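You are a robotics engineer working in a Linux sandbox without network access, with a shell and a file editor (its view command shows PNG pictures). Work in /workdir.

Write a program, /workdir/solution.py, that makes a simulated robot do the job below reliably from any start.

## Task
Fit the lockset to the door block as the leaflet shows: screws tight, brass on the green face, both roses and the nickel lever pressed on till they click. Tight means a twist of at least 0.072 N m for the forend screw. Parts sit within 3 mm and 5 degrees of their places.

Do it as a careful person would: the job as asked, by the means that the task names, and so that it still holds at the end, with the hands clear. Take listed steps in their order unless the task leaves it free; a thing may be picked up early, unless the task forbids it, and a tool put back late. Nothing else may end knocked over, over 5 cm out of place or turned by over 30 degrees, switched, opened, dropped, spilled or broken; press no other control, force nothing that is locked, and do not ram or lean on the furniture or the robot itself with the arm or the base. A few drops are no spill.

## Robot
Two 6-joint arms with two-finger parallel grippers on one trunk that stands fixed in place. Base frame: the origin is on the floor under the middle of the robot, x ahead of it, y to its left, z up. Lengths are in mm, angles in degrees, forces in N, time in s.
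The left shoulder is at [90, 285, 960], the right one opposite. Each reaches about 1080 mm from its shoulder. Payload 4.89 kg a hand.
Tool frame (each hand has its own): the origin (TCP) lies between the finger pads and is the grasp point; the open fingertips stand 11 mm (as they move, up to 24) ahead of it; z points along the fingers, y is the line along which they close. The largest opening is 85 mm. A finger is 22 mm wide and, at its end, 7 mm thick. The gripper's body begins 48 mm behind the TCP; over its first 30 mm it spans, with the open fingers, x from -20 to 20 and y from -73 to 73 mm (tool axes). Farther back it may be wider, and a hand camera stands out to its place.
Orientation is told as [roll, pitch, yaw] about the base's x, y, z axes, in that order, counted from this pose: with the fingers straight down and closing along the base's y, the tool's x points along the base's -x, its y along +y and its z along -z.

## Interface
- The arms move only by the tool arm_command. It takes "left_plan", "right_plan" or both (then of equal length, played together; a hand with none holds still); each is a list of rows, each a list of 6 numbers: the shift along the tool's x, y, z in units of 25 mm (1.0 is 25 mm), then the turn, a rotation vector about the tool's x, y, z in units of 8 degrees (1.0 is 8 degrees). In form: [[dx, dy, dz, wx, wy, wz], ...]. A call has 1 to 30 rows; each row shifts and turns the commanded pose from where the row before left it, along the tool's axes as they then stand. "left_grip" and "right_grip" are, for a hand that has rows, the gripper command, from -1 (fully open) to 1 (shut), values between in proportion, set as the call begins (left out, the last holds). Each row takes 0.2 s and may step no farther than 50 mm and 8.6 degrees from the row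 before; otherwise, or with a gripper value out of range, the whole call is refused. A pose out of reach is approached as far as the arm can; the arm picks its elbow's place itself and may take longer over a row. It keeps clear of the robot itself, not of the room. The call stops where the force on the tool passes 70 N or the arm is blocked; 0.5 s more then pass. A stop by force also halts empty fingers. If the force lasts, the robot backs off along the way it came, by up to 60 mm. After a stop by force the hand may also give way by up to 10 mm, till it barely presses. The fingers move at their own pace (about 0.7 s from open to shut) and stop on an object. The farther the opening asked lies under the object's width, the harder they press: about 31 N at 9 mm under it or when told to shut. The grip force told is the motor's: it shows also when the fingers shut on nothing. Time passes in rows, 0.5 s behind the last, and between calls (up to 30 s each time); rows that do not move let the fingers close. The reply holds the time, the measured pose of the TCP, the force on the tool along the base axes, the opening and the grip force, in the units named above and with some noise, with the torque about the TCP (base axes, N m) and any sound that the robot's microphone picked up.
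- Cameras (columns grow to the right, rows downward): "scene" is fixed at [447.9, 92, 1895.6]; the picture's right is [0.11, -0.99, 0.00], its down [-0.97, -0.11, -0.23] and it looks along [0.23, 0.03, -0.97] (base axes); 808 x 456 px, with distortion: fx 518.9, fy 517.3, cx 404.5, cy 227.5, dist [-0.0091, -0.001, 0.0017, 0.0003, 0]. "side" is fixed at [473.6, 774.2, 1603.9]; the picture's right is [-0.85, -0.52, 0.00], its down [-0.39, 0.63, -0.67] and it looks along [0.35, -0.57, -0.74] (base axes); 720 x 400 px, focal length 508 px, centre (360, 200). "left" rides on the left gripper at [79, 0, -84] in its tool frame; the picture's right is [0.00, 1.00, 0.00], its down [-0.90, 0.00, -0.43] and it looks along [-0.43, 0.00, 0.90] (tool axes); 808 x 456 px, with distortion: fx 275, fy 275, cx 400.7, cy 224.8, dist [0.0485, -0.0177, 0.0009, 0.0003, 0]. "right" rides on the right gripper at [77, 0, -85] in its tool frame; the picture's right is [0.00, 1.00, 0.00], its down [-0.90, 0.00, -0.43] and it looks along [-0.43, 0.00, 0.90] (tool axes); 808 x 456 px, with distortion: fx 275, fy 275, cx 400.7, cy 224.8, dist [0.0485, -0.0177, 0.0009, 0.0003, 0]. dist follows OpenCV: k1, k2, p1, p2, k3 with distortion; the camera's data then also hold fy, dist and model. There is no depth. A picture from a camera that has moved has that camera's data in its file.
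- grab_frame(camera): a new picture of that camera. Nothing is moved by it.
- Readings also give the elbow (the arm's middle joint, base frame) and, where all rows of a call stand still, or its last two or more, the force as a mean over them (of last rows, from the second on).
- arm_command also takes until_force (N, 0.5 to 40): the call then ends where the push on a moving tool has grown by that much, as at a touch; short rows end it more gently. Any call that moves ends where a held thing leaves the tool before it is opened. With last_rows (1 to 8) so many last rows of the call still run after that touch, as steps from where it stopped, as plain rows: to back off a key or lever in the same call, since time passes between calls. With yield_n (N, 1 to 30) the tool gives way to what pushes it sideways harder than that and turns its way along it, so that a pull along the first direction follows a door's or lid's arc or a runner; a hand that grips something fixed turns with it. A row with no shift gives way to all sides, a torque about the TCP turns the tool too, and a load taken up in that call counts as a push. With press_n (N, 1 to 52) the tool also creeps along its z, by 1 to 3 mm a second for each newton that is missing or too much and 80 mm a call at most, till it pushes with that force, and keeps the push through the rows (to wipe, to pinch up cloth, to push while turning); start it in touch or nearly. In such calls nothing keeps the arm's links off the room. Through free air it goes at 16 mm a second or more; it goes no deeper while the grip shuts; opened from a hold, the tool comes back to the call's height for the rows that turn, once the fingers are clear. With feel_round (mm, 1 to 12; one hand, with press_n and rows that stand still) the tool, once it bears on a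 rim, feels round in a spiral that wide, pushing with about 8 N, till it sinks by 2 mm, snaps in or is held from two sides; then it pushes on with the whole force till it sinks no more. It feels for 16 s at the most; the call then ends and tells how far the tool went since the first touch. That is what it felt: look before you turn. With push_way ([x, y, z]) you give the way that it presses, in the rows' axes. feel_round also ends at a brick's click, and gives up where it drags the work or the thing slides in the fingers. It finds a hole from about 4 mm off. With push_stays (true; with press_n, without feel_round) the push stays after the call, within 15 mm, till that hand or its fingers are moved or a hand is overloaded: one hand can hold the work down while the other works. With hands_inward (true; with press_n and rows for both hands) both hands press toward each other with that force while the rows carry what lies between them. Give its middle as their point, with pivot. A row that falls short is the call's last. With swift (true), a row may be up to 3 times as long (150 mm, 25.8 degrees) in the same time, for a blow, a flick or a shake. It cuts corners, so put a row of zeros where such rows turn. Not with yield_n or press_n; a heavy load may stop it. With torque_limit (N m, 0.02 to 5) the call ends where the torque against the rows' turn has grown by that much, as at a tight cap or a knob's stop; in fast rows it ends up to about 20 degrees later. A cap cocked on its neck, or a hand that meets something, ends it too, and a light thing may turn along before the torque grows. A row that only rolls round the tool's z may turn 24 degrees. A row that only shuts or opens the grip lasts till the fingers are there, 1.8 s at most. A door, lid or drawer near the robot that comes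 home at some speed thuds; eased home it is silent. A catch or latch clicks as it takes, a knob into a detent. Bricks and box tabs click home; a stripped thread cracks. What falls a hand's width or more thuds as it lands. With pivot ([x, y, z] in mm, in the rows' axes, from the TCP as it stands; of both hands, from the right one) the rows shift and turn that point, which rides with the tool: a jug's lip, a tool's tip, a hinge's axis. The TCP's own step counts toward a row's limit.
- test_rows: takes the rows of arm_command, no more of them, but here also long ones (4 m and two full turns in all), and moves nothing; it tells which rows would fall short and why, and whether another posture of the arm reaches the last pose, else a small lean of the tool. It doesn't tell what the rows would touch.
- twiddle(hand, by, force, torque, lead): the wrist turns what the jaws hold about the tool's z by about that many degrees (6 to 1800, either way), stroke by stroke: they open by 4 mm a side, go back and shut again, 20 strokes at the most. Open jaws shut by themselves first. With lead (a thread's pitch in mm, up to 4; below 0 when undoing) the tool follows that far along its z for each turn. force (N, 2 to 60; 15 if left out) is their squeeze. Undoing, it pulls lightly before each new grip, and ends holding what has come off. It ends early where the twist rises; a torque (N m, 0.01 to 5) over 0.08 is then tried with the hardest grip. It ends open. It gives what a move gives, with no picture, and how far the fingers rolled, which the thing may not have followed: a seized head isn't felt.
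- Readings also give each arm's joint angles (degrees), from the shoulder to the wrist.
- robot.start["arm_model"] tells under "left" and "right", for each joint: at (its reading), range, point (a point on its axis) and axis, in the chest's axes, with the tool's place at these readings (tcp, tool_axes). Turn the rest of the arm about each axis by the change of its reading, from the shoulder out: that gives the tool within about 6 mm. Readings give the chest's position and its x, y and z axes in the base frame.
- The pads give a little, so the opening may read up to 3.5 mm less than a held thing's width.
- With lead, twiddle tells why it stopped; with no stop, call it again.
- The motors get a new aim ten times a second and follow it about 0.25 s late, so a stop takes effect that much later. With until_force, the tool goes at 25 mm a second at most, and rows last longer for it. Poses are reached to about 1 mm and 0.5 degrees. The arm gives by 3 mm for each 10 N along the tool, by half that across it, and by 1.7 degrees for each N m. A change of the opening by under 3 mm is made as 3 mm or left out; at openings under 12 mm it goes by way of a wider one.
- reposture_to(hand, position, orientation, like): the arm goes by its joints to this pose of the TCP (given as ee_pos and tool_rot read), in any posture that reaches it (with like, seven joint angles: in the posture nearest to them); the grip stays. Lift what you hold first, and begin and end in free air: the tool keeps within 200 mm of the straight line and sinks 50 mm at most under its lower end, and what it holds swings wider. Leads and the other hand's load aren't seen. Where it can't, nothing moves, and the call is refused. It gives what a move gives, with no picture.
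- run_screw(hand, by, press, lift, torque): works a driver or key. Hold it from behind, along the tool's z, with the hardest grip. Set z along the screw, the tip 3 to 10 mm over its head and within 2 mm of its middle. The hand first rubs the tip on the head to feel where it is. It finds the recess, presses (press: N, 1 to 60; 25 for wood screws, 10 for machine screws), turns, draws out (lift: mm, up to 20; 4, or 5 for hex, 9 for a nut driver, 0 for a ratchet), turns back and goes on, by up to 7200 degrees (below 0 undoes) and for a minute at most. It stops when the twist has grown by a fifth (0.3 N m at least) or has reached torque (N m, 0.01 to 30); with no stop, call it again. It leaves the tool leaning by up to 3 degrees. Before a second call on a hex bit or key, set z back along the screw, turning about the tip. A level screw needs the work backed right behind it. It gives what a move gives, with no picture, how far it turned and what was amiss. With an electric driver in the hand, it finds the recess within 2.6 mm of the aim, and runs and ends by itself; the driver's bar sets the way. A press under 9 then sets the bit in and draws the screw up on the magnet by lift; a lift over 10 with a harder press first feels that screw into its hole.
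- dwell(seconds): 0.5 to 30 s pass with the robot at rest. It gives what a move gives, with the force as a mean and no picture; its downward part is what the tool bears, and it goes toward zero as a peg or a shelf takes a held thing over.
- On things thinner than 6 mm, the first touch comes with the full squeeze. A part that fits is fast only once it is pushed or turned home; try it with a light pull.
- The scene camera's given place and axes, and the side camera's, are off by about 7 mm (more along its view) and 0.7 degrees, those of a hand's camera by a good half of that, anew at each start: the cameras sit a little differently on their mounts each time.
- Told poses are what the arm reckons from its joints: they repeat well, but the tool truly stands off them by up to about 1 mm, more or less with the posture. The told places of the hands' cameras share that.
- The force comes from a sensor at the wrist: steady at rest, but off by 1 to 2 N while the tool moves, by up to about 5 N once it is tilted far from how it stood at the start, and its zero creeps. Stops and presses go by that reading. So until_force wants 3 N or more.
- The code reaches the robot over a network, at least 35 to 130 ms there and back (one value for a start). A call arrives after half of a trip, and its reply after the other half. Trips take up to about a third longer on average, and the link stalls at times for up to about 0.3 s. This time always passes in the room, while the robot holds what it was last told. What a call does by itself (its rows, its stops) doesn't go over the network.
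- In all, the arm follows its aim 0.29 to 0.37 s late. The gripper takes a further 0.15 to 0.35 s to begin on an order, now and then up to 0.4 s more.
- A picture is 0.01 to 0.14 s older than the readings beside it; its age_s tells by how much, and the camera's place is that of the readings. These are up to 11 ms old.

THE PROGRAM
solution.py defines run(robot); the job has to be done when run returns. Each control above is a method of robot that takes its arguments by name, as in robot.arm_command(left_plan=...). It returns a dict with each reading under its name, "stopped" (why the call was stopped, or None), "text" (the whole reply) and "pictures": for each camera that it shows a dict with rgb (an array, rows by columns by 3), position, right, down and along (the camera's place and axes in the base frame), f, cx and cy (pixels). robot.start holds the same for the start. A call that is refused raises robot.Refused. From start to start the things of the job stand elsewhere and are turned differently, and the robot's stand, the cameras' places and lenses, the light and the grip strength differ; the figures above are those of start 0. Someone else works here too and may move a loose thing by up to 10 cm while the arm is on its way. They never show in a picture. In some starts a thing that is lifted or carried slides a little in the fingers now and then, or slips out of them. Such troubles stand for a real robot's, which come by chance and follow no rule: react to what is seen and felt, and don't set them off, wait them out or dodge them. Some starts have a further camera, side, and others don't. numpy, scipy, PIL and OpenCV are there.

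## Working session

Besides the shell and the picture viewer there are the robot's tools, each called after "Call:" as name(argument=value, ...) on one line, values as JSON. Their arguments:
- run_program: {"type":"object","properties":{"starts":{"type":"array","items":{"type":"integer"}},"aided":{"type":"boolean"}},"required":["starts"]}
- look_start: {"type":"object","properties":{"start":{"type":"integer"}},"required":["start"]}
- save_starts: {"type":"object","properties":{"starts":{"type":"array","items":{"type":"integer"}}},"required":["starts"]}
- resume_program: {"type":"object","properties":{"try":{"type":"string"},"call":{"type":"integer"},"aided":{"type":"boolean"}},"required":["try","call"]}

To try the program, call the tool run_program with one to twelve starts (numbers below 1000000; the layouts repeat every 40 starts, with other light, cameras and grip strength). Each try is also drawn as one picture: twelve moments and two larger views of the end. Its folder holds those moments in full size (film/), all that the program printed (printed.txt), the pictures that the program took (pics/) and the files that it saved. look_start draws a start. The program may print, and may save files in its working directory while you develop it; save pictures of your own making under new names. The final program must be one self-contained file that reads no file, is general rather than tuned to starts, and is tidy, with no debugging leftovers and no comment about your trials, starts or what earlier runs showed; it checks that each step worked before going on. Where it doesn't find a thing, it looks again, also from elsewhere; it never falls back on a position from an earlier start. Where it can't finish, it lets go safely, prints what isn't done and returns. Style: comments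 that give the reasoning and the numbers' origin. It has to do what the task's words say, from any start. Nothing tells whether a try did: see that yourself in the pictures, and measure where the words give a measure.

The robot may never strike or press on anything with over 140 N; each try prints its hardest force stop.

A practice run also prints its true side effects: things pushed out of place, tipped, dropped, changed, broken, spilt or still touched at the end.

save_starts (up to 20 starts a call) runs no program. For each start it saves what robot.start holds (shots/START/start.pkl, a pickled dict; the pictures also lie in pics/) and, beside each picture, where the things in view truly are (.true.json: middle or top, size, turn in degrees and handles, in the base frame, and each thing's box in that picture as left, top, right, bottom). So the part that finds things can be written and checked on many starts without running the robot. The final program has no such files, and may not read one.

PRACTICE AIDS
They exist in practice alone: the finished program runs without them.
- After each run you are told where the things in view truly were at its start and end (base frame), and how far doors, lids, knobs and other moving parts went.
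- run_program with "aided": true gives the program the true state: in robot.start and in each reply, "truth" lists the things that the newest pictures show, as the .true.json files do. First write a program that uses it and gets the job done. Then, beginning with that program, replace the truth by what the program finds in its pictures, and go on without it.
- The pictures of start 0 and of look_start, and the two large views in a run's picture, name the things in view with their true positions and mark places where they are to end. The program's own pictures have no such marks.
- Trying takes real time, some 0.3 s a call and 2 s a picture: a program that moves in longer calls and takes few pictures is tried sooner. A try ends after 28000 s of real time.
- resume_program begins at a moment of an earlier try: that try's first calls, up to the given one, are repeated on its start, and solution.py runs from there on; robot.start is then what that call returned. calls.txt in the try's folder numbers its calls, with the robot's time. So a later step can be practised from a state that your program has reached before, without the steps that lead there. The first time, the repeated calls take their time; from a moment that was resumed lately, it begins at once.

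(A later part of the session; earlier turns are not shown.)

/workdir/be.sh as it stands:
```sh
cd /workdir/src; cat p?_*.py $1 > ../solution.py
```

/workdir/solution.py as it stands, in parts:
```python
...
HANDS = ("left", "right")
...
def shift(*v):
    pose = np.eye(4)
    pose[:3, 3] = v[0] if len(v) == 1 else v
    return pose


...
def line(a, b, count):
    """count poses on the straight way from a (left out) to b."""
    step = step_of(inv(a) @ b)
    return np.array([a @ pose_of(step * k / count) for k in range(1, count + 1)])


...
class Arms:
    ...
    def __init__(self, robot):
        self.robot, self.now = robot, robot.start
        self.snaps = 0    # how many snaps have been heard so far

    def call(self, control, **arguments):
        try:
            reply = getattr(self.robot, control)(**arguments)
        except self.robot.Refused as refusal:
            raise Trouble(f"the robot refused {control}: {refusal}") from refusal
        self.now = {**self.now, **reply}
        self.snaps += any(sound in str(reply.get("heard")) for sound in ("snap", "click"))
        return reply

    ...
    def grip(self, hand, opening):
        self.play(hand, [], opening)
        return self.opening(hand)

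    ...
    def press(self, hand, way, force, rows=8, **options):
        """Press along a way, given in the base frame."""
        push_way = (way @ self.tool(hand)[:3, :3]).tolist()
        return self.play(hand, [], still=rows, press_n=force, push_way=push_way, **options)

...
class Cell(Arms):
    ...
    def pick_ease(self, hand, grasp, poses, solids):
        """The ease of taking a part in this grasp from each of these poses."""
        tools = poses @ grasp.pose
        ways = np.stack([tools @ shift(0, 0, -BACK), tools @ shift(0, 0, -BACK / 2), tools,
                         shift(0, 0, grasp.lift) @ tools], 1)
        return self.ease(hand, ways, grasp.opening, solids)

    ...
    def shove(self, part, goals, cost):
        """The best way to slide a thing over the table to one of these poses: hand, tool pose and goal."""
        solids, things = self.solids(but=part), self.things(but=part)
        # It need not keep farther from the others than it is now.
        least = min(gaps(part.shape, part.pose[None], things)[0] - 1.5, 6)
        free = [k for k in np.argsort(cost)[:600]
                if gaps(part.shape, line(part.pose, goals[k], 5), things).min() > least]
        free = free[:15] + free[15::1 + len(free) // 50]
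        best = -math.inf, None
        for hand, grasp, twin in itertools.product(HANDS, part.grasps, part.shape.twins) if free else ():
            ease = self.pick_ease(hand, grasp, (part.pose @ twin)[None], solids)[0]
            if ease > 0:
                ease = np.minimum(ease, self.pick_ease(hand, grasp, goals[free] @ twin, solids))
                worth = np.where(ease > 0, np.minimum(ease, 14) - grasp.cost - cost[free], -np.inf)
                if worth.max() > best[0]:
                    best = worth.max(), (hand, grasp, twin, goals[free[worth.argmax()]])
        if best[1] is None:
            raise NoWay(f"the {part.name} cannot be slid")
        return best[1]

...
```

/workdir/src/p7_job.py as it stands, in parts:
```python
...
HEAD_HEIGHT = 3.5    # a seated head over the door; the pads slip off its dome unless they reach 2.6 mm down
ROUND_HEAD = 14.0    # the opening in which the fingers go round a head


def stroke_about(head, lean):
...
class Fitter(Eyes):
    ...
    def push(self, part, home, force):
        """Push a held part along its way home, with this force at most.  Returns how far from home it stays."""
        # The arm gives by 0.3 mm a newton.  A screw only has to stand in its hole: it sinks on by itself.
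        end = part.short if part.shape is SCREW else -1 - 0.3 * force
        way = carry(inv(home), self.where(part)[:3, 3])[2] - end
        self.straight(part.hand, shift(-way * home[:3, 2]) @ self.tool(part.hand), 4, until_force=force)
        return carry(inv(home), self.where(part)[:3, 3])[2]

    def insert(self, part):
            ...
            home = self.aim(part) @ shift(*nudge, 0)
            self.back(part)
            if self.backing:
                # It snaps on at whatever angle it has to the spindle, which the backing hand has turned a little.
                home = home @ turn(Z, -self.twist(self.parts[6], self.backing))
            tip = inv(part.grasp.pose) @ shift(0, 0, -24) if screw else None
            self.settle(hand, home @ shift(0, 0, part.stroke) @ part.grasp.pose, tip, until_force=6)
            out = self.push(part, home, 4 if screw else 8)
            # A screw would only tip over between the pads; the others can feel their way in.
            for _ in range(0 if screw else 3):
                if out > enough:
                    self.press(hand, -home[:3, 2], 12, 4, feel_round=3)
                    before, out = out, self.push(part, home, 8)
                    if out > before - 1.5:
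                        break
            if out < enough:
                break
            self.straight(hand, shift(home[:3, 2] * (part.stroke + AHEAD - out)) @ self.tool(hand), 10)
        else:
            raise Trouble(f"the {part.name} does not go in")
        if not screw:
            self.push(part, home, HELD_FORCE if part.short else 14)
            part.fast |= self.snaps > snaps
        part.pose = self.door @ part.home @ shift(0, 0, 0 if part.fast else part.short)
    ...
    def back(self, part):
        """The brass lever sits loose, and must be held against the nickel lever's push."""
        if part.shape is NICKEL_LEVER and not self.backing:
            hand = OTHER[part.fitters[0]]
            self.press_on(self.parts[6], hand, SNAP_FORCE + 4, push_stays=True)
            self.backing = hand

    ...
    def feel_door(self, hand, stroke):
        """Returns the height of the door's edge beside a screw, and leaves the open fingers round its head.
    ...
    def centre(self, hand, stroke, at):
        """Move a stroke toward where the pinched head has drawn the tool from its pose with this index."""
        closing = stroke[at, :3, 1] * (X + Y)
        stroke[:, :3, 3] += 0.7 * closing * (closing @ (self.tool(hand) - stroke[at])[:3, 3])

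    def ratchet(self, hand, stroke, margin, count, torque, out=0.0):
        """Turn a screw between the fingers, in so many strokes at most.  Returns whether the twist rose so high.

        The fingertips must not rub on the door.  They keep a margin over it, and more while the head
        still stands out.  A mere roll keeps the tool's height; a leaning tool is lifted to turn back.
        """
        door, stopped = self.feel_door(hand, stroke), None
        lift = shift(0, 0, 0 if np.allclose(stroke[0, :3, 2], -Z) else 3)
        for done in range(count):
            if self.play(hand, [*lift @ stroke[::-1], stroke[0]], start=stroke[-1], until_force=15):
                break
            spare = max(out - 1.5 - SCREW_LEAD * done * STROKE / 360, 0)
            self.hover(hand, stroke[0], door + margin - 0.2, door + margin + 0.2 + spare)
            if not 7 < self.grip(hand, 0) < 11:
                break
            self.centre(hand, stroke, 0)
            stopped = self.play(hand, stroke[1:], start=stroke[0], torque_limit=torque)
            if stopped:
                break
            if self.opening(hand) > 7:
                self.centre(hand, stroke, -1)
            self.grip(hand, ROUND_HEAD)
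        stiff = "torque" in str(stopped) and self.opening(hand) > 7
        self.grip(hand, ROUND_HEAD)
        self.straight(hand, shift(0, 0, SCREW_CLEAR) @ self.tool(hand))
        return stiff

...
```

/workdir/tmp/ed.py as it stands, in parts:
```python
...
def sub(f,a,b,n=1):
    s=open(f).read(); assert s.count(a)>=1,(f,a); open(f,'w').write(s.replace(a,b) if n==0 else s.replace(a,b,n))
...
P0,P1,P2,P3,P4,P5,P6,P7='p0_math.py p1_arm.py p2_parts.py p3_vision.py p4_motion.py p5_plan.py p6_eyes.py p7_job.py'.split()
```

```bash
cd /workdir; for f in runs/06[5-9]*/log.txt runs/07*/log.txt; do awk -v f=$(basename $(dirname $f)) '/ push /{p=$0; if(w){print f, pp, "|", w, "| dt", dt, "| after", $NF; w=""}; pp=$4" "$5" "$NF; t=$2} /went since/{w=$0; sub(/.*touch: /,"",w); w=substr(w,1,95); dt=$2-t}' $f; done | sed -E 's/stopped in row 4 \((left|right) hand\): //; s/stops so far.*N \|//' | sort -k2,3 | cut -c1-200
```

```text
071_start36 brass lever 85.3 | [-1.9, -80.4, -1.6] | dt 12 | after -1.8
078_start101 brass lever 59.8 | [-1.3, -44.9, -1.6] | it sank and bears again, or is held from tw | dt 10 | after -1.1
078_start101 brass lever 86.5 | [0.8, -26.4, 3.6] | it sank and bears again, or is held from two  | dt 19 | after 59.8
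078_start107 brass lever 2.2 | [0.0, -1.3, 0.3] | dt 17 | after 1.3
078_start107 brass lever 87.2 | [1.5, -1.2, 2.3] | dt 17 | after 85.9
078_start107 brass lever 88.8 | [1.0, -1.5, 2.1] | dt 17 | after 87.2
065_start23 mortise lock 6.0 | [-1.4, 0.8, -0.2] | dt 18 | after 0.8
067_start11 mortise lock 2.3 | [-0.3, 0.2, -0.2] | dt 18 | after 0.2
067_start6 mortise lock 3.4 | [-0.1, -1.0, -3.3] | it sank and bears again, or is held from two | dt 8 | after -0.4
068_start21 mortise lock 3.7 | [-0.6, 0.1, -3.3] | it sank and bears again, or is held from two  | dt 8 | after 0.1
069_start26 mortise lock 73.0 | [-0.9, 0.6, -0.3] | dt 21 | after 0.5
069_start31 mortise lock 3.6 | [0.9, 0.2, 0.0] | it sank and bears again, or is held from two si | dt 7 | after 0.6
069_start32 mortise lock 73.1 | [-0.2, -0.5, -0.6] | dt 22 | after 0.5
069_start33 mortise lock 2.4 | [-1.5, -0.9, -0.3] | dt 18 | after 0.6
069_start34 mortise lock 2.2 | [-0.9, -0.5, -0.2] | it sank and bears again, or is held from two | dt 5 | after 0.0
071_start36 mortise lock 2.5 | [-1.0, -0.5, -0.2] | it sank and bears again, or is held from two | dt 7 | after 0.5
071_start37 mortise lock 3.2 | [-1.2, 0.0, -0.6] | dt 17 | after 0.4
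071_start39 mortise lock 3.4 | [-0.5, -0.3, -3.3] | it sank and bears again, or is held from two | dt 6 | after 0.3
077_start12 mortise lock 73.6 | [-0.7, 0.0, -0.1] | it sank and bears again, or is held from two  | dt 10 | after 0.9
077_start14 mortise lock 75.3 | [-0.8, -0.1, -0.5] | dt 23 | after 0.4
077_start18 mortise lock 14.2 | [-1.0, 0.7, -0.3] | dt 19 | after 0.9
077_start25 mortise lock 3.0 | [-0.3, 0.9, 0.0] | it sank and bears again, or is held from two s | dt 6 | after 0.6
077_start34 mortise lock 72.3 | [-1.5, 0.0, -3.8] | it sank and bears again, or is held from two  | dt 14 | after 0.4
077_start39 mortise lock 76.2 | [0.6, -0.1, -75.7] | it sank and bears again, or is held from two | dt 6 | after 0.1
077_start4 mortise lock 3.3 | [0.6, -0.9, -0.2] | dt 17 | after -1.1
078_start101 mortise lock 28.4 | [0.0, -0.5, -0.3] | dt 20 | after 0.3
078_start103 mortise lock 3.5 | [0.1, -0.3, -3.1] | it sank and bears again, or is held from two  | dt 6 | after 0.1
067_start11 nickel lever 18.2 | [0.9, 1.4, 1.1] | dt 20 | after 1.8
067_start9 nickel lever 22.3 | [-0.9, 19.7, 2.9] | it sank and bears again, or is held from two | dt 4 | after 2.8
068_start15 nickel lever 22.3 | [0.1, 20.3, -1.9] | it sank and bears again, or is held from two | dt 6 | after 1.8
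068_start16 nickel lever 18.2 | [-2.2, 1.5, -0.1] | it sank and bears again, or is held from two | dt 14 | after 1.6
068_start17 nickel lever 20.1 | [-0.7, 17.1, 0.6] | it sank and bears again, or is held from two | dt 3 | after 2.9
068_start18 nickel lever 19.9 | [12.7, 11.4, -0.2] | it sank and bears again, or is held from tw | dt 5 | after 2.8
068_start20 nickel lever 18.3 | [0.7, 5.1, 1.3] | it sank and bears again, or is held from two s | dt 4 | after 2.1
068_start21 nickel lever 19.1 | [-1.0, 17.2, 0.8] | it sank and bears again, or is held from two | dt 3 | after 2.4
068_start22 nickel lever 18.8 | [0.3, 0.0, -0.6] | dt 18 | after 2.5
069_start24 nickel lever 19.8 | [-0.4, 17.4, -0.4] | it sank and bears again, or is held from tw | dt 4 | after 2.4
069_start26 nickel lever 19.7 | [-1.0, 17.7, 0.7] | it sank and bears again, or is held from two | dt 4 | after 2.4
069_start31 nickel lever 18.6 | [-0.5, 18.1, -0.5] | it sank and bears again, or is held from tw | dt 5 | after 1.9
069_start33 nickel lever 20.0 | [-0.8, 17.3, 0.5] | it sank and bears again, or is held from two | dt 3 | after 2.6
070_start25 nickel lever 19.2 | [-0.6, 17.4, 0.2] |  it sa | dt 4 | after 2.5
071_start36 nickel lever 21.5 | [-1.3, 18.4, 1.5] | it sank and bears again, or is held from two | dt 4 | after 1.7
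071_start37 nickel lever 19.1 | [-2.0, 1.2, 0.1] | dt 21 | after 1.9
071_start38 nickel lever 21.4 | [-1.2, 17.8, 1.6] | it sank and bears again, or is held from two | dt 5 | after 3.8
077_start0 nickel lever 18.2 | [-2.1, 4.3, 0.3] | it sank and bears again, or is held from two  | dt 9 | after 1.6
077_start1 nickel lever 21.3 | [-1.3, 17.8, 0.6] | it sank and bears again, or is held from two | dt 4 | after 3.3
077_start12 nickel lever 19.7 | [0.9, 1.4, 0.3] | dt 20 | after 2.6
077_start14 nickel lever 19.4 | [-1.7, 2.5, 0.6] | dt 21 | after 1.9
077_start25 nickel lever 19.3 | [-0.9, 0.9, 0.0] | dt 20 | after 1.9
077_start39 nickel lever 19.2 | [0.7, 1.9, 1.4] | dt 20 | after 2.1
078_start100 nickel lever 18.5 | [0.0, 1.3, -0.5] | dt 21 | after 1.9
078_start101 nickel lever 22.8 | [-1.1, 20.6, 5.6] | it sank and bears again, or is held from two | dt 8 | after 2.4
078_start102 nickel lever 19.3 | [-3.0, 2.1, 1.1] | heard: pop | dt 20 | after 3.4
078_start103 nickel lever 19.6 | [-1.4, 17.8, 1.0] | it sank and bears again, or is held from two | dt 4 | after 1.8
078_start104 nickel lever 19.0 | [-1.7, 0.9, 0.2] | dt 20 | after 2.1
078_start108 nickel lever 18.9 | [-2.5, 0.7, -0.8] | dt 20 | after 2.4
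078_start110 nickel lever 18.1 | [-1.4, 2.6, -0.7] | dt 20 | after 1.3
```

```bash
cd /workdir; sed -n 258,352p src/p6_eyes.py
```

```text
            reach = 110 + part.shape.radius
            patch = shift(*carry(part.pose, part.shape.middle)[:2] - reach, TABLE), (2 * reach, 2 * reach)
            for elsewhere in candidates(part.shape, part.rests, pictures, others, patch, part.brass)[:1]:
                if elsewhere.share > max(seen.share + 0.12, LIKELY):
                    return elsewhere
        return seen

    def review(self, pictures, but=None):
        """Note it if these pictures show a loose thing plainly elsewhere than it was thought to be."""
        for part in self.furniture[1:] + self.parts:
            if part is not but and part.pose is not None and not part.fitted:
                middle = carry(part.pose, part.shape.middle)
                if any(p.project(middle[None])[1][0] and np.linalg.norm(p.pose[:3, 3] - middle) < 400
                       for p in pictures):
                    seen = self.refit(part, pictures)
                    if seen.share > SURE and np.linalg.norm(carry(seen.pose, part.shape.middle) - middle) > 8:
                        part.pose = seen.pose

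    def find(self, part):
        """Seek a missing thing: round the place where it was lost, then all over the table."""
        pictures = []
        if part.lost_at is not None:
            points = np.c_[part.lost_at[:2] + 90 * np.r_[CORNERS, [[0, 0]]], np.full(5, TABLE + 5)]
            for _ in range(3):
                pictures.append(self.look(HANDS, points, 330, unlike=pictures))
            self.review(pictures)
        self.take_stock(pictures, [])
        if part.pose is None:
            raise Trouble(f"the {part.name} is nowhere to be seen")

    def register(self, picture, part):
        """Put a picture right by what it shows of the door round a part's place.  Returns the correction.

        That takes out what the arm misjudges of its own pose, and what is left of the camera's error.
        """
        fitted = [other for other in self.parts if other.fitted and other is not part]
        pieces = [(DOOR, np.eye(4))] + [(other.shape, inv(self.door) @ other.pose) for other in fitted]
        solids, marks = [], []
        for shape, pose in pieces:
            cover = Solids(shape.at(pose))
            marks = [m for m in marks if cover.distance(m.pose[None, :3, 3])[0] > 0.3]
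            marks += [m.at(pose) for m in shape.marks]
            solids += shape.at(pose)
        others = self.things(but=DOOR) + (part.shape.at(part.pose) if part.fitted else [])
        seen = fit(Shape(solids, marks), self.door, [picture], (1.5, 1.5, 1.5, 0.3, 0.3, 0.3),
                   others, self.door @ part.home)
        correction = self.door @ inv(seen.pose) if seen.share > LIKELY and seen.count > 60 else np.eye(4)
        picture.pose = correction @ picture.pose
        picture.robot_solids = [s.at(correction) for s in picture.robot_solids]
        return correction

    def gauge(self, part, pictures, correction=np.eye(4)):
        """Measure how a part really lies in its hand, whose pose is off by correction.  Returns whether it was seen.

        The flat pads let it slide between them and turn about their closing line, but little else.
        """
        tool, others = correction @ self.tool(part.hand), self.things(but=part)
        pose, pads = tool @ inv(part.grasp.pose), tool @ shift(0, 0, fingertip(part.grasp.width) - 6)
        seen = fit(part.shape, pose, pictures, (1.5, 0.7, 1.5, 1, 2.5, 1), others, pads)
        for swing in (0, 25, -25, 50, -50, 75, -75):
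            if seen.share < (LIKELY if swing else SURE - 0.1):
                farther = fit(part.shape, pads @ turn(Y, swing) @ inv(pads) @ pose, pictures,
                              (5, 1, 5, 3, 12, 3), others, pads)
                seen = farther if farther.share > max(seen.share + 0.1, LIKELY * bool(swing)) else seen
        if seen.share > FAINTLY:
            step = step_of(inv(pose) @ seen.pose)
            step[5] *= part.shape not in (ROSE, SCREW)   # how a round part is turned cannot be seen
            part.grasp = part.grasp.but(inv(pose @ pose_of(step)) @ tool)
        return seen.share > FAINTLY

    def inspect(self, part):
        """How far a part in the door is from home, seen from two sides; None if it is not there."""
        home = self.door @ part.home
        pose = part.pose if part.fitted else home
        pictures = []
        for _ in range(2):
            pictures.append(self.look_at(part, pose, pictures, way=-0.5 * unit(Z + home[:3, 2]),
                                         across=[0.75 * home[:3, 2]]))
            self.register(pictures[-1], part)
        others = self.things(but=part)
        outs = [carry(inv(home), pose[:3, 3])[2]] if part.fitted else np.arange(0, part.stroke - 4, 10)
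        seen = max((fit(part.shape, home @ shift(0, 0, out), pictures, (0.6, 0.6, 4, 0.7, 0.7, 0.7), others)
                    for out in outs), key=lambda seen: seen.share)
        if seen.share < (FAINTLY if part.fitted else SURE):
            return None
        out = carry(inv(home), seen.pose[:3, 3])[2]
        part.pose, part.fitted = home @ shift(0, 0, out), True
        return out

    def twist(self, lever, hand):
        """By how many degrees a lever in the door is turned, as far as this hand sees that from where it is."""
        picture = self.snap(hand)
        self.register(picture, lever)
        seen = fit(lever.shape, lever.pose, [picture], (0.4, 0.4, 1, 0.3, 0.3, 3), self.things(but=lever))
        return np.clip(step_of(inv(lever.pose) @ seen.pose)[5], -6, 6) * (seen.share > LIKELY and seen.count > 50)
```

```bash
cd /workdir; cp -r src src_bak12; cat tmp/ed.py; grep -n "def line" -A8 src/p0_math.py
```

```text
import re,os
os.chdir('/workdir/src')
def sub(f,a,b,n=1):
    s=open(f).read(); assert s.count(a)>=1,(f,a); open(f,'w').write(s.replace(a,b) if n==0 else s.replace(a,b,n))
def body(f,name,new):
    s=open(f).read(); m=re.search(r'^    def '+name+r'\(.*?(?=^    def |^    @|^\S|\Z)',s,re.S|re.M); assert m,name
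    tail=re.search(r'\n*\Z',m.group(0)).group(0)
    open(f,'w').write(s[:m.start()]+(new.strip('\n')+tail if new else '')+s[m.end():])
P0,P1,P2,P3,P4,P5,P6,P7='p0_math.py p1_arm.py p2_parts.py p3_vision.py p4_motion.py p5_plan.py p6_eyes.py p7_job.py'.split()
105:def line(a, b, count):
106-    """count poses on the straight way from a (left out) to b."""
107-    step = step_of(inv(a) @ b)
108-    return np.array([a @ pose_of(step * k / count) for k in range(1, count + 1)])
109-
110-
111-class Solid:
112-    """A prism whose section is a rounded rectangle: a box, a round bar or an oval bar."""
113-
```

```bash
cd /workdir/tmp; cat > e13a.py <<'E'
from ed import *
sub(P7,'''ROUND_HEAD = 14.0    # the opening in which the fingers go round a head
''','''ROUND_HEAD = 14.0    # the opening in which the fingers go round a head
OFF_DOOR = 32.0      # opened so far, the fingertips have swung up by 0.9 mm
''')
sub(P7,'''        still stands out.  A mere roll keeps the tool's height; a leaning tool is lifted to turn back.
        """
        door, stopped = self.feel_door(hand, stroke), None
        lift = shift(0, 0, 0 if np.allclose(stroke[0, :3, 2], -Z) else 3)
        for done in range(count):
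            if self.play''','''        still stands out.  A mere roll keeps the tool's height, and wide open fingers keep clear between
        the strokes.  A leaning hand has no room for that beside the latch, and is lifted to turn back.
        """
        door, stopped = self.feel_door(hand, stroke), None
        opening, lift = (OFF_DOOR, np.eye(4)) if np.allclose(stroke[0, :3, 2], -Z) else (ROUND_HEAD, shift(0, 0, 3))
        for done in range(count):
            self.grip(hand, opening)
            if self.play''')
sub(P7,'''                self.centre(hand, stroke, -1)
            self.grip(hand, ROUND_HEAD)
''','''                self.centre(hand, stroke, -1)
''')
sub(P7,'''            # A screw would only tip over between the pads; the others can feel their way in.
            for _ in range(0 if screw else 3):
                if out > enough:
                    self.press(hand, -home[:3, 2], 12, 4, feel_round=3)
                    before, out = out, self.push(part, home, 8)
                    if out > before - 1.5:
                        break
''','''            # A screw would only tip over between the pads.  The others often come free as the hand gives way
            # after a stop.  Only if they don't are they felt in, since that wrenches at a part that is home.
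            for _ in range(0 if screw else 4):
                if out > enough:
                    before, out = out, self.push(part, home, 10)
                    if out > max(before - 1.5, enough):
                        self.press(hand, -home[:3, 2], 12, 4, feel_round=3)
                        out = self.push(part, home, 8)
                    if out > before - 1.5:
                        break
''')
sub(P4,'''        self.snaps = 0    # how many snaps have been heard so far
''','''        self.snaps = 0    # how many fits have been heard to snap, less those that have popped apart
''')
sub(P4,'''        self.snaps += any(sound in str(reply.get("heard")) for sound in ("snap", "click"))
''','''        heard = str(reply.get("heard"))
        self.snaps += ("snap" in heard or "click" in heard) - ("pop" in heard)
''')
sub(P5,'''        best = -math.inf, None
        for hand, grasp, twin in itertools.product(HANDS, part.grasps, part.shape.twins) if free else ():
            ease = self.pick_ease(hand, grasp, (part.pose @ twin)[None], solids)[0]
            if ease > 0:
                ease = np.minimum(ease, self.pick_ease(hand, grasp, goals[free] @ twin, solids))
''','''        best, tracks = (-math.inf, None), np.array([line(part.pose, goals[k], 8) for k in free])
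        for hand, grasp, twin in itertools.product(HANDS, part.grasps, part.shape.twins) if free else ():
            ease = self.pick_ease(hand, grasp, (part.pose @ twin)[None], solids)[0]
            if ease > 0:
                ease = np.minimum(ease, np.minimum(self.pick_ease(hand, grasp, goals[free] @ twin, solids),
                                                   self.ease(hand, tracks @ twin @ grasp.pose, grasp.width, solids)))
''')
E
python e13a.py; cd ..; sh be.sh e_0.py; python tmp/lint.py; sh be.sh dev.py; grep -n "heard" runs/078_start104/solution.py | head; sed -n '/def ratchet/,/return stiff/p' src/p7_job.py
```

```text
unused top run
unused local clearance {'fingers'}
0 2497 ', ".join(left) + "." if left else "The lockset is fitted.")\n'
1176:        self.snaps = 0    # how many snaps have been heard so far
1184:        self.snaps += any(sound in str(reply.get("heard")) for sound in ("snap", "click"))
2518:            h=a.get('hand') or ('left' if 'left_plan' in a else 'right'); log('!! SLIP?',h,s.tool(h)[:3,3],'door',carry(inv(s.door),s.tool(h)[:3,3]),s.now.get('stopped'),s.now.get('heard'),[l[:40] for l in s.now['text'].split('\n') if 'row' in l],len(a.get(h+'_plan',[]))); raise
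    def ratchet(self, hand, stroke, margin, count, torque, out=0.0):
        """Turn a screw between the fingers, in so many strokes at most.  Returns whether the twist rose so high.

        The fingertips must not rub on the door.  They keep a margin over it, and more while the head
        still stands out.  A mere roll keeps the tool's height, and wide open fingers keep clear between
        the strokes.  A leaning hand has no room for that beside the latch, and is lifted to turn back.
        """
        door, stopped = self.feel_door(hand, stroke), None
        opening, lift = (OFF_DOOR, np.eye(4)) if np.allclose(stroke[0, :3, 2], -Z) else (ROUND_HEAD, shift(0, 0, 3))
        for done in range(count):
            self.grip(hand, opening)
            if self.play(hand, [*lift @ stroke[::-1], stroke[0]], start=stroke[-1], until_force=15):
                break
            spare = max(out - 1.5 - SCREW_LEAD * done * STROKE / 360, 0)
            self.hover(hand, stroke[0], door + margin - 0.2, door + margin + 0.2 + spare)
            if not 7 < self.grip(hand, 0) < 11:
                break
            self.centre(hand, stroke, 0)
            stopped = self.play(hand, stroke[1:], start=stroke[0], torque_limit=torque)
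            if stopped:
                break
            if self.opening(hand) > 7:
                self.centre(hand, stroke, -1)
        stiff = "torque" in str(stopped) and self.opening(hand) > 7
        self.grip(hand, ROUND_HEAD)
        self.straight(hand, shift(0, 0, SCREW_CLEAR) @ self.tool(hand))
        return stiff
```

Call:
run_program(starts=[104,106,102,110,112,113,114,115,116,117,118,119], aided=true)

```text
start 104: the program ran to its end; ended at 2233 s after 970 calls; force stops 0; side effects: none; picture: runs/079_start104/film.png
truly, at the start (base frame, mm): mortise lock middle [760.0, 266.0, 780.0], turned -95.0 degrees; brass lever middle [665.0, 413.0, 729.0], turned 8.0 degrees; thumbturn cylinder middle [741.0, -138.0, 757.0], turned 23.0 degrees; forend screw middle [748.0, -191.0, 723.0], turned -176.0 degrees; forend screw middle [795.0, -73.0, 723.0], turned -97.0 degrees; brass rose middle [786.0, 429.0, 725.0], turned 105.0 degrees; nickel rose middle [737.0, 14.0, 725.0], turned 48.0 degrees; nickel lever middle [622.0, -209.0, 729.0], turned -81.0 degrees
truly, at the end (base frame, mm): mortise lock middle [720.0, 130.0, 869.0], turned -90.0 degrees; brass lever middle [750.0, 147.0, 797.0], turned -86.0 degrees; thumbturn cylinder middle [693.0, 117.0, 842.0], turned 90.0 degrees; forend screw middle [652.0, 130.0, 892.0], turned 161.0 degrees; forend screw middle [788.0, 130.0, 892.0], turned 115.0 degrees; brass rose middle [750.0, 157.0, 843.0], turned 180.0 degrees; nickel rose middle [750.0, 103.0, 843.0], turned 180.0 degrees; nickel lever middle [751.0, 69.0, 797.0], turned -162.0 degrees
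truly, parts that move: way bar (green end pushed in: it drives in; red: o slides from -5 (shut) to 5 (open) mm: 5 at the start, 5 to 5 on the way, 5 at the end; electric cross screwdriver shaft turns from 0 (shut) to 360 (open) degrees: -0 at the start, -0 to -0 on the way, 0 at the end
Trouble: the nickel rose has slipped out of the left hand.
Trouble: the nickel lever has slipped out of the right hand.
Trouble: the nickel lever has slipped out of the right hand.
Trouble: the nickel lever has slipped out of the right hand.
LEFT [] time 2232.4 calls 969 pics 149 cpu 167
OFF [] grip 45.5

start 106: the program did not end by itself; ended at 1153 s after 406 calls; force stops 0; side effects: none; picture: runs/079_start106/film.png
truly, at the start (base frame, mm): mortise lock middle [857.0, 69.0, 780.0], turned -85.0 degrees; brass lever middle [746.0, 247.0, 729.0], turned 7.0 degrees; thumbturn cylinder middle [608.0, 81.0, 757.0], turned 86.0 degrees; forend screw middle [601.0, -267.0, 723.0], turned -132.0 degrees; forend screw middle [597.0, -86.0, 723.0], turned -173.0 degrees; brass rose middle [885.0, 184.0, 725.0], turned -170.0 degrees; nickel rose middle [766.0, -223.0, 725.0], turned -128.0 degrees; nickel lever middle [716.0, -411.0, 729.0], turned -103.0 degrees
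truly, at the end (base frame, mm): mortise lock middle [770.0, -70.0, 869.0], turned -90.0 degrees; brass lever middle [746.0, 247.0, 729.0], turned 7.0 degrees; thumbturn cylinder middle [608.0, 81.0, 757.0], turned 86.0 degrees; forend screw middle [601.0, -267.0, 723.0], turned -132.0 degrees; forend screw middle [1003.0, 183.0, 732.0], turned -54.0 degrees; brass rose middle [885.0, 184.0, 725.0], turned -170.0 degrees; nickel rose middle [766.0, -223.0, 725.0], turned -128.0 degrees; nickel lever middle [716.0, -411.0, 729.0], turned -103.0 degrees; electric cross screwdriver middle [938.0, -380.0, 879.0], turned -92.0 degrees; way bar (green end pushed in: it drives in; red: o middle [933.0, -380.0, 828.0], slid to 5.0 (shut -5.0, open 5.0); cross screwdriver middle [936.0, -464.0, 821.0], turned -92.0 degrees; electric cross screwdriver shaft middle [939.0, -380.0, 775.0], turned to -0.0 degrees (shut 0.0, open 360.0); tool block middle [938.0, -423.0, 755.0], turned -92.0 degrees; tape measure middle [1180.0, -540.0, 753.0], turned -77.0 degrees; drilled block middle [680.0, -250.0, 729.0], turned -90.0 degrees
truly, parts that move: way bar (green end pushed in: it drives in; red: o slides from -5 (shut) to 5 (open) mm: 5 at the start, 5 to 5 on the way, 5 at the end; electric cross screwdriver shaft turns from 0 (shut) to 360 (open) degrees: -0 at the start, -0 to -0 on the way, -0 at the end
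Trouble: the far forend screw has slipped out of the left hand.
Trouble: no hand can get at the far forend screw.
Trouble: no hand can get at the far forend screw.
Trouble: the left hand got no proper hold of the far forend screw.
Trouble: no hand can get at the far forend screw.
Trouble: no hand can get at the far forend screw.
Trouble: no hand can get at the far forend screw.
Trouble: no hand can get at the far forend screw.
Trouble: no hand can get at the far forend screw.
Trouble: no hand can get at the far forend screw.

start 102: the program ran to its end; ended at 1850 s after 843 calls; force stops 0; side effects: none; picture: runs/079_start102/film.png
truly, at the start (base frame, mm): mortise lock middle [872.0, 173.0, 780.0], turned -97.0 degrees; brass lever middle [698.0, 234.0, 729.0], turned -17.0 degrees; thumbturn cylinder middle [641.0, 118.0, 757.0], turned 100.0 degrees; forend screw middle [927.0, -8.0, 723.0], turned -93.0 degrees; forend screw middle [746.0, -78.0, 723.0], turned 178.0 degrees; brass rose middle [670.0, 422.0, 725.0], turned -1.0 degrees; nickel rose middle [594.0, -62.0, 725.0], turned -144.0 degrees; nickel lever middle [656.0, -323.0, 729.0], turned -76.0 degrees
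truly, at the end (base frame, mm): mortise lock middle [770.0, 30.0, 869.0], turned -90.0 degrees; brass lever middle [800.0, 47.0, 797.0], turned -92.0 degrees; thumbturn cylinder middle [744.0, 17.0, 842.0], turned -90.0 degrees; forend screw middle [702.0, 30.0, 892.0], turned -173.0 degrees; forend screw middle [838.0, 30.0, 892.0], turned 100.0 degrees; brass rose middle [800.0, 57.0, 843.0], turned 0.0 degrees; nickel rose middle [800.0, 3.0, 843.0], turned -180.0 degrees; nickel lever middle [800.0, -31.0, 797.0], turned -8.0 degrees
truly, parts that move: way bar (green end pushed in: it drives in; red: o slides from -5 (shut) to 5 (open) mm: 5 at the start, 5 to 5 on the way, 5 at the end; electric cross screwdriver shaft turns from 0 (shut) to 360 (open) degrees: -0 at the start, -0 to -0 on the way, -0 at the end
Trouble: the brass rose has slipped out of the left hand.
LEFT [] time 1849.7 calls 842 pics 79 cpu 60
OFF ['thumbturn cylinderE[-0.8 -0.7  2.6]'] grip 38.6

start 110: the program ran to its end; ended at 1837 s after 853 calls; force stops 0; side effects: none; picture: runs/079_start110/film.png
truly, at the start (base frame, mm): mortise lock middle [863.0, 357.0, 780.0], turned -60.0 degrees; brass lever middle [651.0, 424.0, 729.0], turned 2.0 degrees; thumbturn cylinder middle [636.0, -200.0, 757.0], turned -85.0 degrees; forend screw middle [857.0, 8.0, 723.0], turned -114.0 degrees; forend screw middle [749.0, 270.0, 723.0], turned 161.0 degrees; brass rose middle [812.0, 511.0, 725.0], turned -48.0 degrees; nickel rose middle [606.0, 59.0, 725.0], turned -90.0 degrees; nickel lever middle [741.0, -201.0, 729.0], turned -59.0 degrees; drilled block middle [680.0, -50.0, 729.0], turned -90.0 degrees; electric cross screwdriver middle [925.0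, -186.0, 879.0], turned -112.0 degrees
truly, at the end (base frame, mm): mortise lock middle [770.0, 130.0, 869.0], turned -90.0 degrees; brass lever middle [800.0, 147.0, 797.0], turned -96.0 degrees; thumbturn cylinder middle [744.0, 117.0, 842.0], turned 90.0 degrees; forend screw middle [838.0, 130.0, 892.0], turned 99.0 degrees; forend screw middle [702.0, 130.0, 892.0], turned 142.0 degrees; brass rose middle [800.0, 157.0, 843.0], turned 0.0 degrees; nickel rose middle [800.0, 103.0, 843.0], turned 180.0 degrees; nickel lever middle [800.0, 69.0, 797.0], turned -4.0 degrees
truly, parts that move: way bar (green end pushed in: it drives in; red: o slides from -5 (shut) to 5 (open) mm: 5 at the start, 5 to 5 on the way, 5 at the end; electric cross screwdriver shaft turns from 0 (shut) to 360 (open) degrees: -0 at the start, -0 to -0 on the way, -0 at the end
LEFT [] time 1837.0 calls 852 pics 78 cpu 56
OFF [] grip 40.7

start 112: the program ran to its end; ended at 1995 s after 903 calls; force stops 0; side effects: none; picture: runs/079_start112/film.png
truly, at the start (base frame, mm): mortise lock middle [789.0, 466.0, 780.0], turned -95.0 degrees; brass lever middle [646.0, 637.0, 729.0], turned 14.0 degrees; thumbturn cylinder middle [887.0, 246.0, 757.0], turned 172.0 degrees; forend screw middle [558.0, 357.0, 723.0], turned -120.0 degrees; forend screw middle [750.0, 32.0, 723.0], turned -145.0 degrees; brass rose middle [827.0, 672.0, 725.0], turned -105.0 degrees; nickel rose middle [892.0, 374.0, 725.0], turned -139.0 degrees; nickel lever middle [770.0, -76.0, 729.0], turned -109.0 degrees; drilled block middle [630.0, 150.0, 729.0], turned -90.0 degrees; slotted block middle [789.0, 466.0, 742.0], turned -95.0 degrees; cross screwdriver middle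 [915.0, -27.0, 821.0], turned -117.0 degrees; electric cross screwdriver middle [952.0, 48.0, 879.0], turned -117.0 degrees
truly, at the end (base frame, mm): mortise lock middle [720.0, 330.0, 869.0], turned -90.0 degrees; brass lever middle [750.0, 347.0, 797.0], turned -95.0 degrees; thumbturn cylinder middle [692.0, 317.0, 842.0], turned -90.0 degrees; forend screw middle [788.0, 330.0, 892.0], turned 32.0 degrees; forend screw middle [652.0, 330.0, 892.0], turned -126.0 degrees; brass rose middle [750.0, 357.0, 843.0], turned 0.0 degrees; nickel rose middle [750.0, 303.0, 843.0], turned 180.0 degrees; nickel lever middle [751.0, 269.0, 797.0], turned -3.0 degrees
truly, parts that move: way bar (green end pushed in: it drives in; red: o slides from -5 (shut) to 5 (open) mm: 5 at the start, 5 to 5 on the way, 5 at the end; electric cross screwdriver shaft turns from 0 (shut) to 360 (open) degrees: -0 at the start, -0 to -0 on the way, -0 at the end
Trouble: the brass rose has slipped out of the left hand.
LEFT [] time 1994.8 calls 902 pics 89 cpu 121
OFF ['nickel leverE[-1.1  1.9  1.8]'] grip 36.7

start 113: the program ran to its end; ended at 1950 s after 907 calls; force stops 0; side effects: none; picture: runs/079_start113/film.png
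truly, at the start (base frame, mm): mortise lock middle [779.0, 154.0, 780.0], turned -102.0 degrees; brass lever middle [694.0, 335.0, 729.0], turned -21.0 degrees; thumbturn cylinder middle [593.0, -346.0, 757.0], turned 160.0 degrees; forend screw middle [860.0, -50.0, 723.0], turned 180.0 degrees; forend screw middle [741.0, -84.0, 723.0], turned -80.0 degrees; brass rose middle [848.0, 313.0, 725.0], turned 142.0 degrees; nickel rose middle [835.0, -134.0, 725.0], turned 64.0 degrees; nickel lever middle [691.0, -367.0, 729.0], turned -75.0 degrees; electric cross screwdriver middle [831.0, -300.0, 879.0], turned -70.0 degrees; way bar (green end pushed in: it drives in; red: o middle [827.0, -301.0, 828.0], slid to 5.0 (shut -5.0, open 5.0); cross screwdriver middle [860.0, -378.0, 821.0], turned -70.0 degrees; electric cross screwdriver shaft middle [832.0, -299.0, 775.0], turned to -0.0 degrees (shut 0.0, open 360.0); tool block middle [846.0, -339.0, 755.0], turned -70.0 degrees; drilled block middle [680.0, -150.0, 729.0], turned -90.0 degrees; slotted block middle [779.0, 154.0, 742.0], turned -102.0 degrees
truly, at the end (base frame, mm): mortise lock middle [770.0, 30.0, 869.0], turned -90.0 degrees; brass lever middle [800.0, 47.0, 797.0], turned -73.0 degrees; thumbturn cylinder middle [743.0, 17.0, 842.0], turned 90.0 degrees; forend screw middle [702.0, 30.0, 892.0], turned 154.0 degrees; forend screw middle [838.0, 30.0, 892.0], turned -170.0 degrees; brass rose middle [800.0, 57.0, 843.0], turned 180.0 degrees; nickel rose middle [800.0, 3.0, 843.0], turned 0.0 degrees; nickel lever middle [798.0, -31.0, 797.0], turned -179.0 degrees
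truly, parts that move: way bar (green end pushed in: it drives in; red: o slides from -5 (shut) to 5 (open) mm: 5 at the start, 5 to 5 on the way, 5 at the end; electric cross screwdriver shaft turns from 0 (shut) to 360 (open) degrees: -0 at the start, -0 to -0 on the way, -0 at the end
LEFT [] time 1950.3 calls 906 pics 83 cpu 68
OFF [] grip 37.4

start 114: the program ran to its end; ended at 1893 s after 881 calls; force stops 0; side effects: none; picture: runs/079_start114/film.png
truly, at the start (base frame, mm): mortise lock middle [988.0, 148.0, 780.0], turned -168.0 degrees; brass lever middle [858.0, 255.0, 729.0], turned -47.0 degrees; thumbturn cylinder middle [751.0, 33.0, 757.0], turned -27.0 degrees; forend screw middle [812.0, -56.0, 723.0], turned -99.0 degrees; forend screw middle [773.0, -41.0, 723.0], turned -43.0 degrees; brass rose middle [1107.0, 273.0, 725.0], turned 78.0 degrees; nickel rose middle [645.0, -77.0, 725.0], turned 33.0 degrees; nickel lever middle [457.0, -103.0, 729.0], turned -98.0 degrees; cross screwdriver middle [680.0, -245.0, 821.0], turned -147.0 degrees; electric cross screwdriver middle [750.0, -198.0, 879.0], turned -147.0 degrees; way bar (green end pushed in: it drives in; red: o middle [747.0, -194.0, 828.0], slid to 5.0 (shut -5.0, open 5.0); tool block middle [715.0, -222.0, 755.0], turned -147.0 degrees; electric cross screwdriver shaft middle [750.0, -198.0, 775.0], turned to -0.0 degrees (shut 0.0, open 360.0)
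truly, at the end (base frame, mm): mortise lock middle [813.0, 78.0, 869.0], turned -135.0 degrees; brass lever middle [846.0, 69.0, 797.0], turned -143.0 degrees; thumbturn cylinder middle [785.0, 88.0, 842.0], turned 45.0 degrees; forend screw middle [861.0, 30.0, 892.0], turned 179.0 degrees; forend screw middle [765.0, 126.0, 892.0], turned 120.0 degrees; brass rose middle [854.0, 76.0, 843.0], turned 135.0 degrees; nickel rose middle [815.0, 37.0, 843.0], turned -45.0 degrees; nickel lever middle [791.0, 14.0, 797.0], turned -48.0 degrees; cross screwdriver middle [680.0, -245.0, 821.0], turned -147.0 degrees
truly, parts that move: way bar (green end pushed in: it drives in; red: o slides from -5 (shut) to 5 (open) mm: 5 at the start, 5 to 5 on the way, 5 at the end; electric cross screwdriver shaft turns from 0 (shut) to 360 (open) degrees: -0 at the start, -0 to -0 on the way, -0 at the end
LEFT [] time 1892.7 calls 880 pics 80 cpu 58
OFF [] grip 37.5

start 115: the program ran to its end; ended at 2015 s after 917 calls; force stops 0; side effects: none; picture: runs/079_start115/film.png
truly, at the start (base frame, mm): mortise lock middle [981.0, 191.0, 780.0], turned -136.0 degrees; brass lever middle [939.0, 371.0, 729.0], turned -44.0 degrees; thumbturn cylinder middle [446.0, -111.0, 757.0], turned -53.0 degrees; forend screw middle [697.0, 25.0, 723.0], turned 21.0 degrees; forend screw middle [864.0, 5.0, 723.0], turned 148.0 degrees; brass rose middle [1105.0, 238.0, 725.0], turned -124.0 degrees; nickel rose middle [673.0, 226.0, 725.0], turned 112.0 degrees; nickel lever middle [578.0, -69.0, 729.0], turned -138.0 degrees; cross screwdriver middle [705.0, -110.0, 821.0], turned -162.0 degrees; electric cross screwdriver middle [784.0, -83.0,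 879.0], turned -162.0 degrees; way bar (green end pushed in: it drives in; red: o middle [783.0, -79.0, 828.0], slid to 5.0 (shut -5.0, open 5.0); tool block middle [744.0, -98.0, 755.0], turned -162.0 degrees; drilled block middle [622.0, 85.0, 729.0], turned -135.0 degrees; electric cross screwdriver shaft middle [784.0, -84.0, 775.0], turned to -0.0 degrees (shut 0.0, open 360.0)
truly, at the end (base frame, mm): mortise lock middle [813.0, 149.0, 869.0], turned -135.0 degrees; brass lever middle [846.0, 139.0, 797.0], turned -143.0 degrees; thumbturn cylinder middle [784.0, 159.0, 842.0], turned 43.0 degrees; forend screw middle [765.0, 197.0, 892.0], turned 132.0 degrees; forend screw middle [861.0, 100.0, 892.0], turned -86.0 degrees; brass rose middle [854.0, 147.0, 843.0], turned -45.0 degrees; nickel rose middle [815.0, 108.0, 843.0], turned 135.0 degrees; nickel lever middle [791.0, 84.0, 797.0], turned -47.0 degrees
truly, parts that move: way bar (green end pushed in: it drives in; red: o slides from -5 (shut) to 5 (open) mm: 5 at the start, 5 to 5 on the way, 5 at the end; electric cross screwdriver shaft turns from 0 (shut) to 360 (open) degrees: -0 at the start, -0 to -0 on the way, -0 at the end
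Trouble: the thumbturn cylinder has slipped out of the left hand.
LEFT [] time 2014.7 calls 916 pics 96 cpu 90
OFF [] grip 37.8

start 116: the program ran to its end; ended at 1945 s after 918 calls; force stops 0; side effects: none; picture: runs/079_start116/film.png
truly, at the start (base frame, mm): mortise lock middle [852.0, 155.0, 780.0], turned -92.0 degrees; brass lever middle [644.0, 231.0, 729.0], turned 2.0 degrees; thumbturn cylinder middle [623.0, -37.0, 757.0], turned 108.0 degrees; forend screw middle [790.0, -176.0, 723.0], turned -40.0 degrees; forend screw middle [626.0, 90.0, 723.0], turned -137.0 degrees; brass rose middle [766.0, 254.0, 725.0], turned 79.0 degrees; nickel rose middle [724.0, 84.0, 725.0], turned -9.0 degrees; nickel lever middle [657.0, -411.0, 729.0], turned -71.0 degrees; electric cross screwdriver middle [884.0, -313.0, 879.0], turned -116.0 degrees; drilled block middle [680.0, -200.0, 729.0], turned -90.0 degrees; cross screwdriver middle [848.0, -388.0, 821.0], turned -116.0 degrees; way bar (green end pushed in: it drives in; red: o middle [880.0, -311.0, 828.0], slid to 5.0 (shut -5.0, open 5.0)
truly, at the end (base frame, mm): mortise lock middle [770.0, -20.0, 869.0], turned -90.0 degrees; brass lever middle [800.0, -3.0, 797.0], turned -105.0 degrees; thumbturn cylinder middle [744.0, -33.0, 842.0], turned -90.0 degrees; forend screw middle [838.0, -20.0, 892.0], turned -179.0 degrees; forend screw middle [702.0, -20.0, 892.0], turned 159.0 degrees; brass rose middle [800.0, 7.0, 843.0], turned -180.0 degrees; nickel rose middle [800.0, -47.0, 843.0], turned 0.0 degrees; nickel lever middle [802.0, -81.0, 797.0], turned -1.0 degrees
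truly, parts that move: way bar (green end pushed in: it drives in; red: o slides from -5 (shut) to 5 (open) mm: 5 at the start, 5 to 5 on the way, 5 at the end; electric cross screwdriver shaft turns from 0 (shut) to 360 (open) degrees: -0 at the start, -0 to -0 on the way, -0 at the end
LEFT [] time 1944.9 calls 917 pics 81 cpu 59
OFF [] grip 29.7

start 117: the program ran to its end; ended at 1974 s after 906 calls; force stops 0; side effects: none; picture: runs/079_start117/film.png
truly, at the start (base frame, mm): mortise lock middle [767.0, 255.0, 780.0], turned -106.0 degrees; brass lever middle [606.0, 429.0, 729.0], turned -11.0 degrees; thumbturn cylinder middle [638.0, -317.0, 757.0], turned -134.0 degrees; forend screw middle [638.0, -182.0, 723.0], turned -13.0 degrees; forend screw middle [702.0, 20.0, 723.0], turned -159.0 degrees; brass rose middle [755.0, 485.0, 725.0], turned -108.0 degrees; nickel rose middle [609.0, 252.0, 725.0], turned -65.0 degrees; nickel lever middle [726.0, -283.0, 729.0], turned -112.0 degrees; drilled block middle [630.0, -50.0, 729.0], turned -90.0 degrees; slotted block middle [767.0, 255.0, 742.0], turned -106.0 degrees; electric cross screwdriver middle [880.0, -148.0, 879.0], turned -90.0 degrees; way bar (green end pushed in: it drives in; red: o middle [875.0, -148.0, 828.0], slid to 5.0 (shut -5.0, open 5.0); cross screwdriver middle [882.0, -232.0, 821.0], turned -90.0 degrees
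truly, at the end (base frame, mm): mortise lock middle [720.0, 130.0, 869.0], turned -90.0 degrees; brass lever middle [750.0, 147.0, 797.0], turned -86.0 degrees; thumbturn cylinder middle [693.0, 117.0, 842.0], turned -90.0 degrees; forend screw middle [788.0, 130.0, 892.0], turned -137.0 degrees; forend screw middle [652.0, 130.0, 892.0], turned 173.0 degrees; brass rose middle [750.0, 157.0, 843.0], turned 0.0 degrees; nickel rose middle [750.0, 103.0, 843.0], turned 180.0 degrees; nickel lever middle [749.0, 69.0, 797.0], turned -175.0 degrees
truly, parts that move: way bar (green end pushed in: it drives in; red: o slides from -5 (shut) to 5 (open) mm: 5 at the start, 5 to 5 on the way, 5 at the end; electric cross screwdriver shaft turns from 0 (shut) to 360 (open) degrees: -0 at the start, -0 to -0 on the way, -0 at the end
LEFT [] time 1973.7 calls 905 pics 82 cpu 81
OFF [] grip 30.5

start 118: the program ran to its end; ended at 1862 s after 865 calls; force stops 0; side effects: none; picture: runs/079_start118/film.png
truly, at the start (base frame, mm): mortise lock middle [841.0, 322.0, 780.0], turned -101.0 degrees; brass lever middle [674.0, 368.0, 729.0], turned -14.0 degrees; thumbturn cylinder middle [618.0, 30.0, 757.0], turned -90.0 degrees; forend screw middle [619.0, 144.0, 723.0], turned -60.0 degrees; forend screw middle [617.0, 242.0, 723.0], turned 164.0 degrees; brass rose middle [829.0, 439.0, 725.0], turned 29.0 degrees; nickel rose middle [725.0, -232.0, 725.0], turned -70.0 degrees; nickel lever middle [643.0, -248.0, 729.0], turned -92.0 degrees; drilled block middle [680.0, -50.0, 729.0], turned -90.0 degrees; electric cross screwdriver middle [921.0, -67.0, 879.0], turned -80.0 degrees
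truly, at the end (base frame, mm): mortise lock middle [770.0, 130.0, 869.0], turned -90.0 degrees; brass lever middle [800.0, 147.0, 797.0], turned -89.0 degrees; thumbturn cylinder middle [744.0, 117.0, 842.0], turned -90.0 degrees; forend screw middle [838.0, 130.0, 892.0], turned 76.0 degrees; forend screw middle [702.0, 130.0, 892.0], turned 120.0 degrees; brass rose middle [800.0, 157.0, 843.0], turned 0.0 degrees; nickel rose middle [800.0, 103.0, 843.0], turned 180.0 degrees; nickel lever middle [800.0, 69.0, 797.0], turned -33.0 degrees
truly, parts that move: way bar (green end pushed in: it drives in; red: o slides from -5 (shut) to 5 (open) mm: 5 at the start, 5 to 5 on the way, 5 at the end; electric cross screwdriver shaft turns from 0 (shut) to 360 (open) degrees: -0 at the start, -0 to -0 on the way, -0 at the end
LEFT [] time 1861.6 calls 864 pics 74 cpu 63
OFF [] grip 42.6

start 119: the program ran to its end; ended at 1866 s after 846 calls; force stops 0; side effects: none; picture: runs/079_start119/film.png
truly, at the start (base frame, mm): mortise lock middle [816.0, 172.0, 780.0], turned -127.0 degrees; brass lever middle [634.0, 217.0, 729.0], turned -10.0 degrees; thumbturn cylinder middle [857.0, -168.0, 757.0], turned -171.0 degrees; forend screw middle [919.0, -57.0, 723.0], turned -11.0 degrees; forend screw middle [723.0, -247.0, 723.0], turned 131.0 degrees; brass rose middle [757.0, 306.0, 725.0], turned -166.0 degrees; nickel rose middle [537.0, -259.0, 725.0], turned 104.0 degrees; nickel lever middle [656.0, -356.0, 729.0], turned -125.0 degrees
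truly, at the end (base frame, mm): mortise lock middle [720.0, -20.0, 869.0], turned -90.0 degrees; brass lever middle [750.0, -3.0, 797.0], turned -90.0 degrees; thumbturn cylinder middle [693.0, -33.0, 842.0], turned -90.0 degrees; forend screw middle [788.0, -20.0, 892.0], turned -73.0 degrees; forend screw middle [652.0, -20.0, 892.0], turned 138.0 degrees; brass rose middle [750.0, 7.0, 843.0], turned 0.0 degrees; nickel rose middle [750.0, -47.0, 843.0], turned 0.0 degrees; nickel lever middle [749.0, -81.0, 797.0], turned -160.0 degrees
truly, parts that move: way bar (green end pushed in: it drives in; red: o slides from -5 (shut) to 5 (open) mm: 5 at the start, 5 to 5 on the way, 5 at the end; electric cross screwdriver shaft turns from 0 (shut) to 360 (open) degrees: -0 at the start, -0 to -0 on the way, -0 at the end
Trouble: the brass rose has slipped out of the left hand.
LEFT [] time 1866.0 calls 845 pics 81 cpu 68
OFF [] grip 29.7
```

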